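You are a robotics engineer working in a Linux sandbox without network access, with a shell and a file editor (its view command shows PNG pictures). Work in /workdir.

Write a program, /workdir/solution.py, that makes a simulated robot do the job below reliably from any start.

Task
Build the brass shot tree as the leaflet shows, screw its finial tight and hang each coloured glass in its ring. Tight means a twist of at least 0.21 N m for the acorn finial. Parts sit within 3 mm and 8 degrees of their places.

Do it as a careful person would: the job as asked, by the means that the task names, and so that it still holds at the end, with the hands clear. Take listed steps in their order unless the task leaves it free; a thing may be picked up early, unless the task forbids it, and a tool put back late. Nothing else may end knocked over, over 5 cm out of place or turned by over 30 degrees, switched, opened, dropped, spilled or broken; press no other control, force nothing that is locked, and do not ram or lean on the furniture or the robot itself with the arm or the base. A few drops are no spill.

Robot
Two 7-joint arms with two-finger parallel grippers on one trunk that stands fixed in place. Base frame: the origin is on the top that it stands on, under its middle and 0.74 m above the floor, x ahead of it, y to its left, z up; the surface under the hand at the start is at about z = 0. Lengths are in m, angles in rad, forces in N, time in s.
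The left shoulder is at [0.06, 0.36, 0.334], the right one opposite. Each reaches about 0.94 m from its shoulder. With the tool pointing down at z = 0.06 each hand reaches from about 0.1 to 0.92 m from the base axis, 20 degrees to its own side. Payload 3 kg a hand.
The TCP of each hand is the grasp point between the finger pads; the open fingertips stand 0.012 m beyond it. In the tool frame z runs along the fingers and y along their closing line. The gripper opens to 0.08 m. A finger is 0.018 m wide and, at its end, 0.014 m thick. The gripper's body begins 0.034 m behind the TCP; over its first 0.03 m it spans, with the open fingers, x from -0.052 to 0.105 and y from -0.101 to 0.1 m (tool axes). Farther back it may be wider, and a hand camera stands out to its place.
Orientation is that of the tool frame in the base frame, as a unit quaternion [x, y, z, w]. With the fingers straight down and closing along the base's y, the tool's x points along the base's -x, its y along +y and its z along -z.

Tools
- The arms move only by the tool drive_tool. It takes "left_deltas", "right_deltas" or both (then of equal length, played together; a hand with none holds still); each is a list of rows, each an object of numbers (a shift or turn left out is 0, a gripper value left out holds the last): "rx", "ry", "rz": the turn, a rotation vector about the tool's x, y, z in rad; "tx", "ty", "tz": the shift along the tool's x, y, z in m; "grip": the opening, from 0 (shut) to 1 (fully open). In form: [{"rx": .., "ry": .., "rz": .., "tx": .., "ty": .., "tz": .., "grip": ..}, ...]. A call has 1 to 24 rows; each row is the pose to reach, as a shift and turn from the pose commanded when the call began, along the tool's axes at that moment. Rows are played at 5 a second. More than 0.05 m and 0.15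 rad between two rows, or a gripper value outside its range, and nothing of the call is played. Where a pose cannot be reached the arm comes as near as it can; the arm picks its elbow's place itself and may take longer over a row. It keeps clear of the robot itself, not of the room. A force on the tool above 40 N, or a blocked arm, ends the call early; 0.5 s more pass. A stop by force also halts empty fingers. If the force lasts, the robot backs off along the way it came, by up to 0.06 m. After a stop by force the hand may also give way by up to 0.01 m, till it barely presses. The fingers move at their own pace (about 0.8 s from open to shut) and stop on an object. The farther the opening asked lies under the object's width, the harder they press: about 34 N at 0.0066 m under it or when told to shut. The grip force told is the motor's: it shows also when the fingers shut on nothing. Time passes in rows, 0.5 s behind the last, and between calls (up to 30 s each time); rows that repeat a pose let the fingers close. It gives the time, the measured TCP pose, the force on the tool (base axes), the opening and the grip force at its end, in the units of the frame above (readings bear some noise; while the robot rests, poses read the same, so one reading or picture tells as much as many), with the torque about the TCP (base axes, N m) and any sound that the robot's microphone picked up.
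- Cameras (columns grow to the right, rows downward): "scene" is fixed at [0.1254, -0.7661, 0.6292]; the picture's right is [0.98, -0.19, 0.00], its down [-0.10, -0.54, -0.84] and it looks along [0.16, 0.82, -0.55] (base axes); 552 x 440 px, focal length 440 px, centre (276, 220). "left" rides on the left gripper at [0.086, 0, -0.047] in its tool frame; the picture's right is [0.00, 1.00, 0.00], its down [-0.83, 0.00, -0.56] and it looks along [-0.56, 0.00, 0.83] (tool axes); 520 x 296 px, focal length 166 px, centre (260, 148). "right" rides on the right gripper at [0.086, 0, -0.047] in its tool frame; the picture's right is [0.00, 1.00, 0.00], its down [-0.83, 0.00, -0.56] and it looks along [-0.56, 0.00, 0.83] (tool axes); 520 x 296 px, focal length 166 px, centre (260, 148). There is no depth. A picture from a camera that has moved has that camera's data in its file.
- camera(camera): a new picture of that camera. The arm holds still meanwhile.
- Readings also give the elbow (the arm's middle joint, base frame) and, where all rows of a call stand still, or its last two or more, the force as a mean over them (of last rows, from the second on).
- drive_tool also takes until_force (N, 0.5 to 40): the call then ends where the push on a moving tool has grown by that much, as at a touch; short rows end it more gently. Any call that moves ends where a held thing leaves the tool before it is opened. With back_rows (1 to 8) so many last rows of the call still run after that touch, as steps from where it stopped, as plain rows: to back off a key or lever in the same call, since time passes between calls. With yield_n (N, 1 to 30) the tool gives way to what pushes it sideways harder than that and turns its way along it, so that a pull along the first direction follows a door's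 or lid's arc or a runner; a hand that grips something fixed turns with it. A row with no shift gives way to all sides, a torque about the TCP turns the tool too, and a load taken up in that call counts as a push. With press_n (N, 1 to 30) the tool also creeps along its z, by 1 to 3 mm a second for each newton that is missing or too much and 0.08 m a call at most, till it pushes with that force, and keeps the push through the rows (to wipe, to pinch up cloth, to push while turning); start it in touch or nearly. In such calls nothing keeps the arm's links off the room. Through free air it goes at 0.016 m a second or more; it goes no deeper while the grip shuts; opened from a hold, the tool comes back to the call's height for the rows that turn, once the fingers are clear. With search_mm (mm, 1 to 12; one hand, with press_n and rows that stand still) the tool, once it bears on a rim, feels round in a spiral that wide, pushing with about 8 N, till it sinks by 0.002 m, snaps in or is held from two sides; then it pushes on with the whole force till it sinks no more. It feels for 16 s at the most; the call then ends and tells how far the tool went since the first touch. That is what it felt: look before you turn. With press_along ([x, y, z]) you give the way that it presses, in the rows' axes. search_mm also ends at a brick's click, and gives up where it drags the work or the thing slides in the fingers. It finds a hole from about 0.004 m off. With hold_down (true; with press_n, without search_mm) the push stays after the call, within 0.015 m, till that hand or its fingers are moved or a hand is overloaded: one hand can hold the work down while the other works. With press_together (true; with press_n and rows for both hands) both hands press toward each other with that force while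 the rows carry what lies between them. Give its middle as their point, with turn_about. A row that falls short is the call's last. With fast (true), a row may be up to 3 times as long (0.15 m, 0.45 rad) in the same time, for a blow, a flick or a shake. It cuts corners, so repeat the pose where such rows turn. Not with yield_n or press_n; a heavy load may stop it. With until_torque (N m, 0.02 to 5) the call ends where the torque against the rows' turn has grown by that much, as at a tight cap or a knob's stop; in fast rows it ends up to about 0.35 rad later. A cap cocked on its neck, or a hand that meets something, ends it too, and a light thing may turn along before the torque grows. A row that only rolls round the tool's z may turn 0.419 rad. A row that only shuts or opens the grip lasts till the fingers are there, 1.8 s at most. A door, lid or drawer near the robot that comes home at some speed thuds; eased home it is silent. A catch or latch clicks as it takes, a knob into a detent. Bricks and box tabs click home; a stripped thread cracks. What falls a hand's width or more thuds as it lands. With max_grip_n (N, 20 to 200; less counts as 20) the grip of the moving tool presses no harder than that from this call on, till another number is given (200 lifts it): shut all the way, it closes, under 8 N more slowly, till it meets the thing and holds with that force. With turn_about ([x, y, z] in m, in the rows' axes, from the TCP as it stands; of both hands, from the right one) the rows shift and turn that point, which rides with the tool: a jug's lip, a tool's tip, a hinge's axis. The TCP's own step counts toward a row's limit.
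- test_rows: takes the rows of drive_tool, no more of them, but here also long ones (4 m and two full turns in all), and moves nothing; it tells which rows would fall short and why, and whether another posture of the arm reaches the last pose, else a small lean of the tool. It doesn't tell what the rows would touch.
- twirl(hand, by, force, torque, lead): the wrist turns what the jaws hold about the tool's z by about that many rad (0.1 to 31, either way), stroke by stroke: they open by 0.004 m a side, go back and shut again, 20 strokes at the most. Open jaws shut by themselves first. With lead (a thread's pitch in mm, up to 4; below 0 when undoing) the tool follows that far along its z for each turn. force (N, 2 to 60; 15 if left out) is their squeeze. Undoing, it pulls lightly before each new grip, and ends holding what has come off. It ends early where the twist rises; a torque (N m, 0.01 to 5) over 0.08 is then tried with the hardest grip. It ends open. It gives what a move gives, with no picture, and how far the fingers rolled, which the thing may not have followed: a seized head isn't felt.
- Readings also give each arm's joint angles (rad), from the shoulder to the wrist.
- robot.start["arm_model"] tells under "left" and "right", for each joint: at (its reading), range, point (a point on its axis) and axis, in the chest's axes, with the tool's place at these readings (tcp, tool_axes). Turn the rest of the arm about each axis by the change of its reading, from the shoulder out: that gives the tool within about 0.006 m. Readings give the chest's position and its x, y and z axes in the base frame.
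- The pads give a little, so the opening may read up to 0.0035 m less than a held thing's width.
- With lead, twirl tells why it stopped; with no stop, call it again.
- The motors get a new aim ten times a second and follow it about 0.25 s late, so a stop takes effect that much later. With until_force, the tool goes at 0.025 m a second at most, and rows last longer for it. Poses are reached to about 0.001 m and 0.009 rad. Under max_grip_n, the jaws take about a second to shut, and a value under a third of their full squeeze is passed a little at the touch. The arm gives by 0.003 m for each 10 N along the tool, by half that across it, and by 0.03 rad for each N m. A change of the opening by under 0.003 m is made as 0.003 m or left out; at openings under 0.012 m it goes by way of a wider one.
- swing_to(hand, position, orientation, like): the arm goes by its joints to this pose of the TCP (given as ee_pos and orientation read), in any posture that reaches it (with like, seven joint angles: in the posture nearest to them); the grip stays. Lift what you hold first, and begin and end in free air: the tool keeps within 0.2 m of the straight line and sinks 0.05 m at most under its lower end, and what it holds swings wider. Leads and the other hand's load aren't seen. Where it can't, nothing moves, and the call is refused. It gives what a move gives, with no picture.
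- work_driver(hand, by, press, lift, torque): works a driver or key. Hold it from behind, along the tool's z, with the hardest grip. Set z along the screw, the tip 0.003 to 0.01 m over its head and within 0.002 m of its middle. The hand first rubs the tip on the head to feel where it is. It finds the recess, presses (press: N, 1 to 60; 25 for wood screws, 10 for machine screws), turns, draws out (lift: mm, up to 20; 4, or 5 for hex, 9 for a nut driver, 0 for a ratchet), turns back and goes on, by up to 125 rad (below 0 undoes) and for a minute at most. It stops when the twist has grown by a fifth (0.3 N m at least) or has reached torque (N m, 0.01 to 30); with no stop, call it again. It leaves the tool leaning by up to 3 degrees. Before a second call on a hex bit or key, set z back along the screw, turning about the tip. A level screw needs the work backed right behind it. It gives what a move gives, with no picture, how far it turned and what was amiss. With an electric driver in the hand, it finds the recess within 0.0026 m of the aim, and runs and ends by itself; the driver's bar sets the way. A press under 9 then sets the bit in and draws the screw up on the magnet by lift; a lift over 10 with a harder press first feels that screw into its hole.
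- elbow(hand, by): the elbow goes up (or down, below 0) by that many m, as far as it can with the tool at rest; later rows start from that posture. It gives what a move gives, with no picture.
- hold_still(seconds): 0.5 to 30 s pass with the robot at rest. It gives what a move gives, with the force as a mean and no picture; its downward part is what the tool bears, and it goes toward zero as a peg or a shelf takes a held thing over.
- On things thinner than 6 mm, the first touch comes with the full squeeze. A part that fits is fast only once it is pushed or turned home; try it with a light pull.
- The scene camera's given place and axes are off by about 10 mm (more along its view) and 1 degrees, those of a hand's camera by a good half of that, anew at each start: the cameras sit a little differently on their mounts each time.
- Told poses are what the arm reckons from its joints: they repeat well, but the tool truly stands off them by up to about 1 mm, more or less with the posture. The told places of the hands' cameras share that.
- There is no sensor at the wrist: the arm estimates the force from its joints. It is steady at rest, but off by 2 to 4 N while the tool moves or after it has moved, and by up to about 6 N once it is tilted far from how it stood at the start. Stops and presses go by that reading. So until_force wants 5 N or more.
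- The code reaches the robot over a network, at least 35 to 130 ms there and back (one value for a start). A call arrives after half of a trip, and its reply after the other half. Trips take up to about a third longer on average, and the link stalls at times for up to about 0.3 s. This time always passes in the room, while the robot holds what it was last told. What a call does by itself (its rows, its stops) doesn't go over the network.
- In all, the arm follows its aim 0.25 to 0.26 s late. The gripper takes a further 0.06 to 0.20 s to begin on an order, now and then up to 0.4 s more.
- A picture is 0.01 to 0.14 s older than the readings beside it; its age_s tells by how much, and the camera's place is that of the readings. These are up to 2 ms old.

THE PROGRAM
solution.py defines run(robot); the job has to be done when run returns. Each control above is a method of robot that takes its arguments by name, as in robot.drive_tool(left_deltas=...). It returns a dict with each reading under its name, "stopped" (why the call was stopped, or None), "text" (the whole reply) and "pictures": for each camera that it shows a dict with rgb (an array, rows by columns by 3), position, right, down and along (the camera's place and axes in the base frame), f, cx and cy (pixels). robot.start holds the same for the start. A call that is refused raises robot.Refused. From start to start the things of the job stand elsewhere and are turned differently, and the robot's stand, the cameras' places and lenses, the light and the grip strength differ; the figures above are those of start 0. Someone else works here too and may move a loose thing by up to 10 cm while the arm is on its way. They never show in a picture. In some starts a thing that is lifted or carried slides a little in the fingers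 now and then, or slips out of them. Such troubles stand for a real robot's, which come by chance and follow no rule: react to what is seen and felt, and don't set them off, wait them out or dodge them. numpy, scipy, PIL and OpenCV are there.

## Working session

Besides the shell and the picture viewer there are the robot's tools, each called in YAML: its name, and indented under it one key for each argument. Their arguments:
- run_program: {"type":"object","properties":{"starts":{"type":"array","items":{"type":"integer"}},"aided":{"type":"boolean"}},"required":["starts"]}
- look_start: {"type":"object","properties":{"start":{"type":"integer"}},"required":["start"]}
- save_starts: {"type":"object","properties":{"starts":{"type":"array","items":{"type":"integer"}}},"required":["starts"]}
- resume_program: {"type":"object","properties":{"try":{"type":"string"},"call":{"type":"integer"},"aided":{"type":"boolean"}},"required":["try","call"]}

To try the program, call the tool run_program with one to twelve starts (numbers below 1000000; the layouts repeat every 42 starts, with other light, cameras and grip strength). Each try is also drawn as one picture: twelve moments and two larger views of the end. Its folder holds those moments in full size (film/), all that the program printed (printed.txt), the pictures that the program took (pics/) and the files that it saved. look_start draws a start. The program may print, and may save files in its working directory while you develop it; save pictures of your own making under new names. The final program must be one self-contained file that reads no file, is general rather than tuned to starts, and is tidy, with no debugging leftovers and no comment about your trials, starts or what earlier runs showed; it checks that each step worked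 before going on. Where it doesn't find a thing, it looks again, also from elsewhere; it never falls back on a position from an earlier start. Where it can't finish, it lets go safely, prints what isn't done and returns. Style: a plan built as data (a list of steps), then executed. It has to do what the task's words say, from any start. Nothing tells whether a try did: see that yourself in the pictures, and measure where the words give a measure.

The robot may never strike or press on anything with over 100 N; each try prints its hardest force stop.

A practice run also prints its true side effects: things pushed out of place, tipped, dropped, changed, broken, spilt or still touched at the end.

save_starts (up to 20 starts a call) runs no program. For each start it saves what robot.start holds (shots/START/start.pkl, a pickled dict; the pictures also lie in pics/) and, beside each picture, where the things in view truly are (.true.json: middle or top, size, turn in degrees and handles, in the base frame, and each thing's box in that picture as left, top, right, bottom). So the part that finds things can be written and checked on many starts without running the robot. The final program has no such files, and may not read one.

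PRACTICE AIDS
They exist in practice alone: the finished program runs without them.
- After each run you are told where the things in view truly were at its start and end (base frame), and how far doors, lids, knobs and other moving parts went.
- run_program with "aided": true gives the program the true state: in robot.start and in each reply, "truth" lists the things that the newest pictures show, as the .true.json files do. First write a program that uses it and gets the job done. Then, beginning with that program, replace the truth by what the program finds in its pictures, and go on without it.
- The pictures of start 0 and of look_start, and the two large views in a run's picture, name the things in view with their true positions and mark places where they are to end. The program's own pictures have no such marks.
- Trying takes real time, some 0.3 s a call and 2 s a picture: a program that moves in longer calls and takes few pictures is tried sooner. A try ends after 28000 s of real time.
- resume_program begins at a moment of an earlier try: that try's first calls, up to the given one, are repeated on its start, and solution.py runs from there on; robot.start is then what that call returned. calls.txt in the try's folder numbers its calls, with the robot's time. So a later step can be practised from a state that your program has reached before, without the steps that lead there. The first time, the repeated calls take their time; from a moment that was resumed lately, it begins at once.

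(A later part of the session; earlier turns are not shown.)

```bash
cd /workdir/dev; ls -la . src; cat mk.sh; wc -l src/*; cat src/a_head.py src/b_chain.py src/c_things.py
```

```text
.:
total 132
drwxr-xr-x 3 agent agent 4096 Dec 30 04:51 .
drwxr-xr-x 8 agent agent 4096 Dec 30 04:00 ..
-rw-r--r-- 1 agent agent 3016 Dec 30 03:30 ba0.py
-rw-r--r-- 1 agent agent 2838 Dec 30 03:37 base0.py
-rw-r--r-- 1 agent agent 1236 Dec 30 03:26 e1.py
-rw-r--r-- 1 agent agent 1614 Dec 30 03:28 e2.py
-rw-r--r-- 1 agent agent 1264 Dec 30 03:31 e3.py
-rw-r--r-- 1 agent agent  917 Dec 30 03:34 e4.py
-rw-r--r-- 1 agent agent 1341 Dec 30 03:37 e5.py
-rw-r--r-- 1 agent agent 2076 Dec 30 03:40 e6.py
-rw-r--r-- 1 agent agent 1058 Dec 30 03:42 e7.py
-rw-r--r-- 1 agent agent 1704 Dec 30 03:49 e8.py
-rw-r--r-- 1 agent agent  601 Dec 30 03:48 e9.py
-rw-r--r-- 1 agent agent 3645 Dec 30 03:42 kin0.py
-rw-r--r-- 1 agent agent 1221 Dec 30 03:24 lay.py
-rwxr-xr-x 1 agent agent  110 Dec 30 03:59 mk.sh
-rw-r--r-- 1 agent agent  557 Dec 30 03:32 show.py
drwxr-xr-x 2 agent agent 4096 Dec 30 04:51 src
-rw-r--r-- 1 agent agent 1899 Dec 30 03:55 t_body.py
-rw-r--r-- 1 agent agent  402 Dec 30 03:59 t_plan.py
-rw-r--r-- 1 agent agent 2392 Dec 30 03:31 util.py
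-rw-r--r-- 1 agent agent 3232 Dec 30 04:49 vt.py
-rw-r--r-- 1 agent agent 2839 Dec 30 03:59 x1.py
-rw-r--r-- 1 agent agent 1491 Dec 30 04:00 x2.py
-rw-r--r-- 1 agent agent 1782 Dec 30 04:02 x3.py
-rw-r--r-- 1 agent agent 3531 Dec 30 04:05 x4.py
-rw-r--r-- 1 agent agent 3422 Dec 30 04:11 x4h.py
-rw-r--r-- 1 agent agent  593 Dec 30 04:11 x5.py
-rw-r--r-- 1 agent agent 1736 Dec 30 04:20 x6.py
-rw-r--r-- 1 agent agent 1275 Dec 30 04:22 x7.py
-rw-r--r-- 1 agent agent  900 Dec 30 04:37 x8.py
-rw-r--r-- 1 agent agent  363 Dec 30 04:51 x_old.py
-rw-r--r-- 1 agent agent 2486 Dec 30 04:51 x_truth.py

src:
total 80
drwxr-xr-x 2 agent agent 4096 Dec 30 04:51 .
drwxr-xr-x 3 agent agent 4096 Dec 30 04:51 ..
-rw-r--r-- 1 agent agent 2555 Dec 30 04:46 a_head.py
-rw-r--r-- 1 agent agent 4220 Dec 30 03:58 b_chain.py
-rw-r--r-- 1 agent agent 4712 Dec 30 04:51 c_things.py
-rw-r--r-- 1 agent agent 6953 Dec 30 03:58 d_plan.py
-rw-r--r-- 1 agent agent 4734 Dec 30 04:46 e_hand.py
-rw-r--r-- 1 agent agent 5705 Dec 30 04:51 f1_edges.py
-rw-r--r-- 1 agent agent 6105 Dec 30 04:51 f2_view.py
-rw-r--r-- 1 agent agent 4060 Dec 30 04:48 f3_fit.py
-rw-r--r-- 1 agent agent 7768 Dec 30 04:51 f4_find.py
-rw-r--r-- 1 agent agent 2136 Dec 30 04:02 g_grasp.py
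-rw-r--r-- 1 agent agent 2403 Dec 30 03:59 h_job0.py
#!/bin/bash
cd /workdir/dev; cat src/[a-e]_*.py src/g_grasp.py src/h_job0.py x_truth.py "$@" > ../solution.py
   91 src/a_head.py
   79 src/b_chain.py
  110 src/c_things.py
  145 src/d_plan.py
  106 src/e_hand.py
  106 src/f1_edges.py
  106 src/f2_view.py
   80 src/f3_fit.py
  139 src/f4_find.py
   52 src/g_grasp.py
   53 src/h_job0.py
 1067 total
"""Builds the brass shot tree, tightens its finial and hangs the six glasses."""
from dataclasses import dataclass, field, replace
from functools import cached_property, lru_cache
from itertools import product

import cv2
import numpy as np
from scipy import ndimage
from scipy.optimize import least_squares
from scipy.spatial import cKDTree
from scipy.spatial.transform import Rotation

HANDS = ('left', 'right')
UP = np.array([0., 0., 1.])
rad = np.radians


class Trouble(Exception):
    """A step did not go as planned."""


# ------------------------------------------------------------------ geometry

def turn(vector):
    return Rotation.from_rotvec(vector).as_matrix()


def rotvec(matrix):
    return Rotation.from_matrix(matrix).as_rotvec()


def heading(angle):
    return np.stack([np.cos(angle), np.sin(angle), 0. * angle], -1)


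def bearing(vector):
    return np.arctan2(vector[..., 1], vector[..., 0])


def unit(vector):
    return vector / np.linalg.norm(vector, axis=-1, keepdims=True)


def wrap(angle, period=2 * np.pi):
    return (angle + period / 2) % period - period / 2


def at_height(point, z):
    return np.array([point[0], point[1], z])


def apart(a, b):
    """Level distance between points."""
    return np.linalg.norm((np.asarray(a)[..., :2] - np.asarray(b)[..., :2]), axis=-1)


def tool_axes(yaw, tilt=0.):
    """Fingers down, swung by tilt about their closing line; over 0 the camera is underneath."""
    c, s, ct, st = np.cos(yaw), np.sin(yaw), np.cos(tilt), np.sin(tilt)
    return np.array([[-c * ct, -s, c * st], [-s * ct, c, s * st], [-st, 0., -ct]])


@dataclass
class Pose:
    p: np.ndarray
    R: np.ndarray = field(default_factory=lambda: np.eye(3))

    def __matmul__(self, other):
        return Pose(self.p + self.R @ other.p, self.R @ other.R)

    def inverse(self):
        return Pose(-self.R.T @ self.p, self.R.T)

    def carry(self, points):
        return points @ self.R.T + self.p

    def local(self, points):
        return (points - self.p) @ self.R

    def shifted(self, by):
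        return Pose(self.p + by, self.R)

    def at_height(self, z):
        return Pose(at_height(self.p, z), self.R)

    def toward(self, other, step, angle):
        """Poses on the straight way to another one, that one included."""
        swing = rotvec(self.R.T @ other.R)
        n = int(max(np.linalg.norm(other.p - self.p) / step, np.linalg.norm(swing) / angle)) + 1
        return [Pose(self.p + (other.p - self.p) * k / n, self.R @ turn(swing * k / n))
                for k in range(1, n + 1)]


# ---------------------------------------------------------------- kinematics

class Chain:
    """One arm's kinematics and bulk, for many postures at once."""

    REST = np.array([0., -0.2, 0., 2.2, 0., 1.2, -0.7])
    WEIGHT = np.array([0.2, 0.3, 0.6, 0.3, 0.4, 0.3, 0.08])

    def __init__(self, model, chest):
        self.at = np.array(model['at'])
        self.low, self.high = np.array(model['range']).T
        self.point = np.array(model['point']) + chest
        self.axis = unit(np.array(model['axis']))
        self.tool = Pose(np.array(model['tcp']) + chest, turn(rotvec(np.array(model['tool_axes']).T)))
        self.cross = np.array([np.cross(np.eye(3), a) for a in self.axis])
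        self.shoulder, _, upper, elbow, wrist, _, flange = self.point
        along = self.axis[4] * np.sign(self.axis[4] @ (wrist - elbow))
        head, side, z = flange - 0.107 * self.tool.R[:, 2], self.axis[5], self.tool.R[:, 2]
        bulk = [(1, (self.shoulder + upper) / 2, 0.065), (2, upper, 0.065),
                (2, elbow + 0.055 * self.axis[3], 0.062), (3, elbow - 0.055 * self.axis[3], 0.062),
                (3, wrist - 0.31 * along, 0.064), (4, wrist - 0.24 * along, 0.066),
                (4, wrist - 0.18 * along + 0.05 * side, 0.06), (4, wrist - 0.11 * along + 0.085 * side, 0.044),
                (4, wrist - 0.055 * along + 0.085 * side, 0.046), (4, wrist + 0.085 * side, 0.056),
                (4, wrist + 0.035 * side, 0.056), (5, wrist, 0.054), (5, (wrist + head) / 2, 0.054),
                (5, head, 0.052), (5, head - 0.045 * z, 0.05), (5, head + 0.04 * z, 0.048)]
        self.link, self.centre, self.radius = (np.array(column) for column in zip(*bulk))

    def links(self, q):
        R, t, frames = np.eye(3), np.zeros((len(q), 3)), []
        for angle, K, point in zip((q - self.at).T[:, :, None, None], self.cross, self.point):
            turned = R @ (np.eye(3) + np.sin(angle) * K + (1 - np.cos(angle)) * (K @ K))
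            R, t = turned, t + (R - turned) @ point
            frames.append((R, t))
        return tuple(np.stack(column, 1) for column in zip(*frames))

    def forward(self, q):
        """TCP, tool axes and Jacobian."""
        R, t = self.links(q)
        tcp = R[:, 6] @ self.tool.p + t[:, 6]
        axis = np.einsum('njab,jb->nja', R, self.axis)
        point = np.einsum('njab,jb->nja', R, self.point) + t
        jacobian = np.concatenate([np.cross(axis, tcp[:, None] - point), axis], 2)
        return tcp, R[:, 6] @ self.tool.R, jacobian.transpose(0, 2, 1)

    def balls(self, q):
        R, t = self.links(q)
        return np.einsum('njab,jb->nja', R[:, self.link], self.centre) + t[:, self.link]

    def follow(self, q, p, R, rounds=3, damping=1e-4):
        """Moves the joints as little as possible toward poses; tells which were reached."""
        for k in range(rounds + 1):
            tcp, axes, J = self.forward(q)
            error = np.concatenate([p - tcp, rotvec(R @ axes.transpose(0, 2, 1))], 1)
            if k < rounds:
                Jt = J.transpose(0, 2, 1)
                step = (Jt @ np.linalg.solve(J @ Jt + damping * np.eye(6), error[..., None]))[..., 0]
                step /= np.maximum(1, np.abs(step).max(1, keepdims=True) / 0.5)
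                q = np.clip(q + step, self.low, self.high)
        return q, np.abs(error).max(1) < 2e-3

    def seeds(self, p, R):
        """Eight postures for each pose from which to solve."""
        azimuth = bearing(p - self.shoulder)
        sense = self.axis[0, 2]
        roll = sense * wrap(azimuth - bearing(R[:, :, 1]) + np.pi / 2)
        q = np.tile(self.REST, (len(p), 8, 1))
        q[:, :, 2] = [0, 0, 0.5, -0.5, 1., -1., 0.3, -0.3]
        q[:, :, 4] = [0, 0, 0, 0, 0, 0, 1.3, -1.3]
        q[:, :, 0] = sense * azimuth[:, None] - 0.9 * q[:, :, 2]
        q[:, :, 6] = self.REST[6] + wrap(roll - self.REST[6])[:, None]
        q[:, 1, 6] = 2 * self.REST[6] - q[:, 1, 6]
        return np.clip(q, self.low + 0.1, self.high - 0.1)

    def strain(self, q):
        """How awkward postures are."""
        margin = np.minimum(q - self.low, self.high - q).min(-1)
        return (q - self.REST) ** 2 @ self.WEIGHT + 40 * np.maximum(0.22 - margin, 0) + 99 * (margin < 0.04)


# -------------------------------------------------------------------- things

REACH = {'long arm': 0.1265, 'medium arm': 0.0975, 'short arm': 0.0685}    # hub to a ring's middle
COLOURS = ('green glass', 'orange glass', 'blue glass')
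RING_OUT, RING_IN, BAR_HALF, PLATE = 0.0246, 0.0198, 0.004, 0.004
DISC_RADIUS, DISC_TOP, COLLAR_TOP, HEX_TOP, STUD_FOOT, STUD_TOP = 0.075, 0.014, 0.058, 0.1985, 0.2025, 0.216
HEX_CORNER, STUD_RADIUS = 0.0063, 0.0035
GLASS_STEP = 0.029                                                          # its foot hangs so far under a ring's top
PROFILES = {                                                                # (radius, height) of what is round
    'hub': [(0.0139, 0.), (0.0137, 0.0178)],
    'sleeve': [(0.0098, 0.), (0.0098, 0.046)],
    'glass': [(0.0156, 0.0005), (0.0182, 0.028), (0.022, 0.0325), (0.0237, 0.058)],
    'finial': [(0.0138, 0.), (0.0139, 0.016), (0.008, 0.019), (0.0105, 0.024), (0.011, 0.028),
               (0.0095, 0.034), (0.006, 0.039), (0.001, 0.041)],
    'stand': [(DISC_RADIUS, 0.), (DISC_RADIUS, DISC_TOP), (0.013, DISC_TOP + 1e-4), (0.013, COLLAR_TOP),
              (0.0055, COLLAR_TOP + 1e-4), (0.0055, HEX_TOP), (STUD_RADIUS, STUD_FOOT), (STUD_RADIUS, STUD_TOP)]}
LYING_TILT = {'finial': rad(102), 'sleeve': rad(90), 'glass': rad(86)}      # of the axis, on the table


def circle(radius, z=0., x=0., step=0.008):
    n = max(6, int(2 * np.pi * radius / step))
    return radius * heading(np.arange(n) * 2 * np.pi / n) + [x, 0., z]


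def segment(a, b, step=0.008):
    return np.linspace(a, b, int(np.linalg.norm(np.subtract(b, a)) / step) + 2)


def padded(points, radius):
    """Points as balls: rows of x, y, z and radius."""
    return np.column_stack([points, np.full(len(points), radius)])


@dataclass(eq=False)
class Thing:
    """Its frame lies in the middle of its underside, z along its axis, x along an arm's bar."""
    kind: str
    pose: Pose
    placed: bool = False

    @property
    def shape(self):
        return 'hub' if self.kind in REACH else 'glass' if self.kind in COLOURS else self.kind

    @property
    def profile(self):
        return np.array(PROFILES[self.shape])

    @property
    def height(self):
        return self.profile[-1, 1]

    @property
    def middle(self):
        return self.pose.p + self.pose.R[:, 2] * self.height / 2

    @property
    def yaw(self):
        return bearing(self.pose.R[:, 0])

    @property
    def upright(self):
        return self.pose.R[2, 2] > 0.9

    def radius_at(self, z):
        return np.interp(z, self.profile[:, 1], self.profile[:, 0])

    def skin(self):
        """Points all over it, in its own frame."""
        levels = np.linspace(0, self.height, int(self.height / 0.012) + 2)
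        points = [circle(self.radius_at(z), z, step=0.01) for z in levels]
        if self.kind in REACH:
            reach = REACH[self.kind]
            points += [circle(RING_OUT, PLATE / 2, side * reach) for side in (1, -1)]
            points += [segment([RING_OUT - reach, y, PLATE / 2], [reach - RING_OUT, y, PLATE / 2], 0.012)
                       for y in (BAR_HALF, -BAR_HALF)]
        if self.kind == 'stand':
            points += [circle(r, DISC_TOP, step=0.012) for r in (0.035, 0.055, DISC_RADIUS)]
        return np.concatenate(points)

    def balls(self):
        return padded(self.pose.carry(self.skin()), 0.001)


def standing(point, yaw=0., z=0.):
    return Pose(at_height(point, z), turn(UP * yaw))


def lying(thing, point, direction):
    """A round thing on its side with its middle over a point and its top toward a bearing."""
    radius, z = thing.profile.T
    R = turn(UP * direction) @ turn([0, LYING_TILT[thing.shape], 0])
    foot = at_height(point, 0.) - R[:, 2] * thing.height / 2
    return Pose(at_height(foot, (radius * abs(R[2, 0]) - z * R[2, 2]).max()), R)


def trunk_balls(shoulders):
    """The robot's own fixed parts: the pole with its foot and plate, and the arms' feet."""
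    parts = [padded(segment([0., 0., 0.1], [-0.19, 0., 0.9], 0.02), 0.024),
             padded(np.array([[0., 0., 0.], [0., 0., 0.025], [0., 0., 0.05]]), 0.056)]
    parts += [padded(segment([-0.11, y, 0.083], [0.066, y, 0.083], 0.014), 0.017) for y in (-0.016, 0., 0.016)]
    for shoulder in shoulders:
        parts += [padded(segment(at_height(shoulder, 0.), at_height(shoulder, 0.1), 0.04), 0.085),
                  padded(segment(at_height(shoulder, 0.15), at_height(shoulder, 0.25), 0.04), 0.072),
                  padded(shoulder[None], 0.135)]
        parts += [padded(np.array([at_height(shoulder, 0.02) + [x, y, 0.] for x in (-0.1, -0.05, 0.)]), 0.065)
                  for y in (-0.04, 0.04)]
    return np.concatenate(parts)
```

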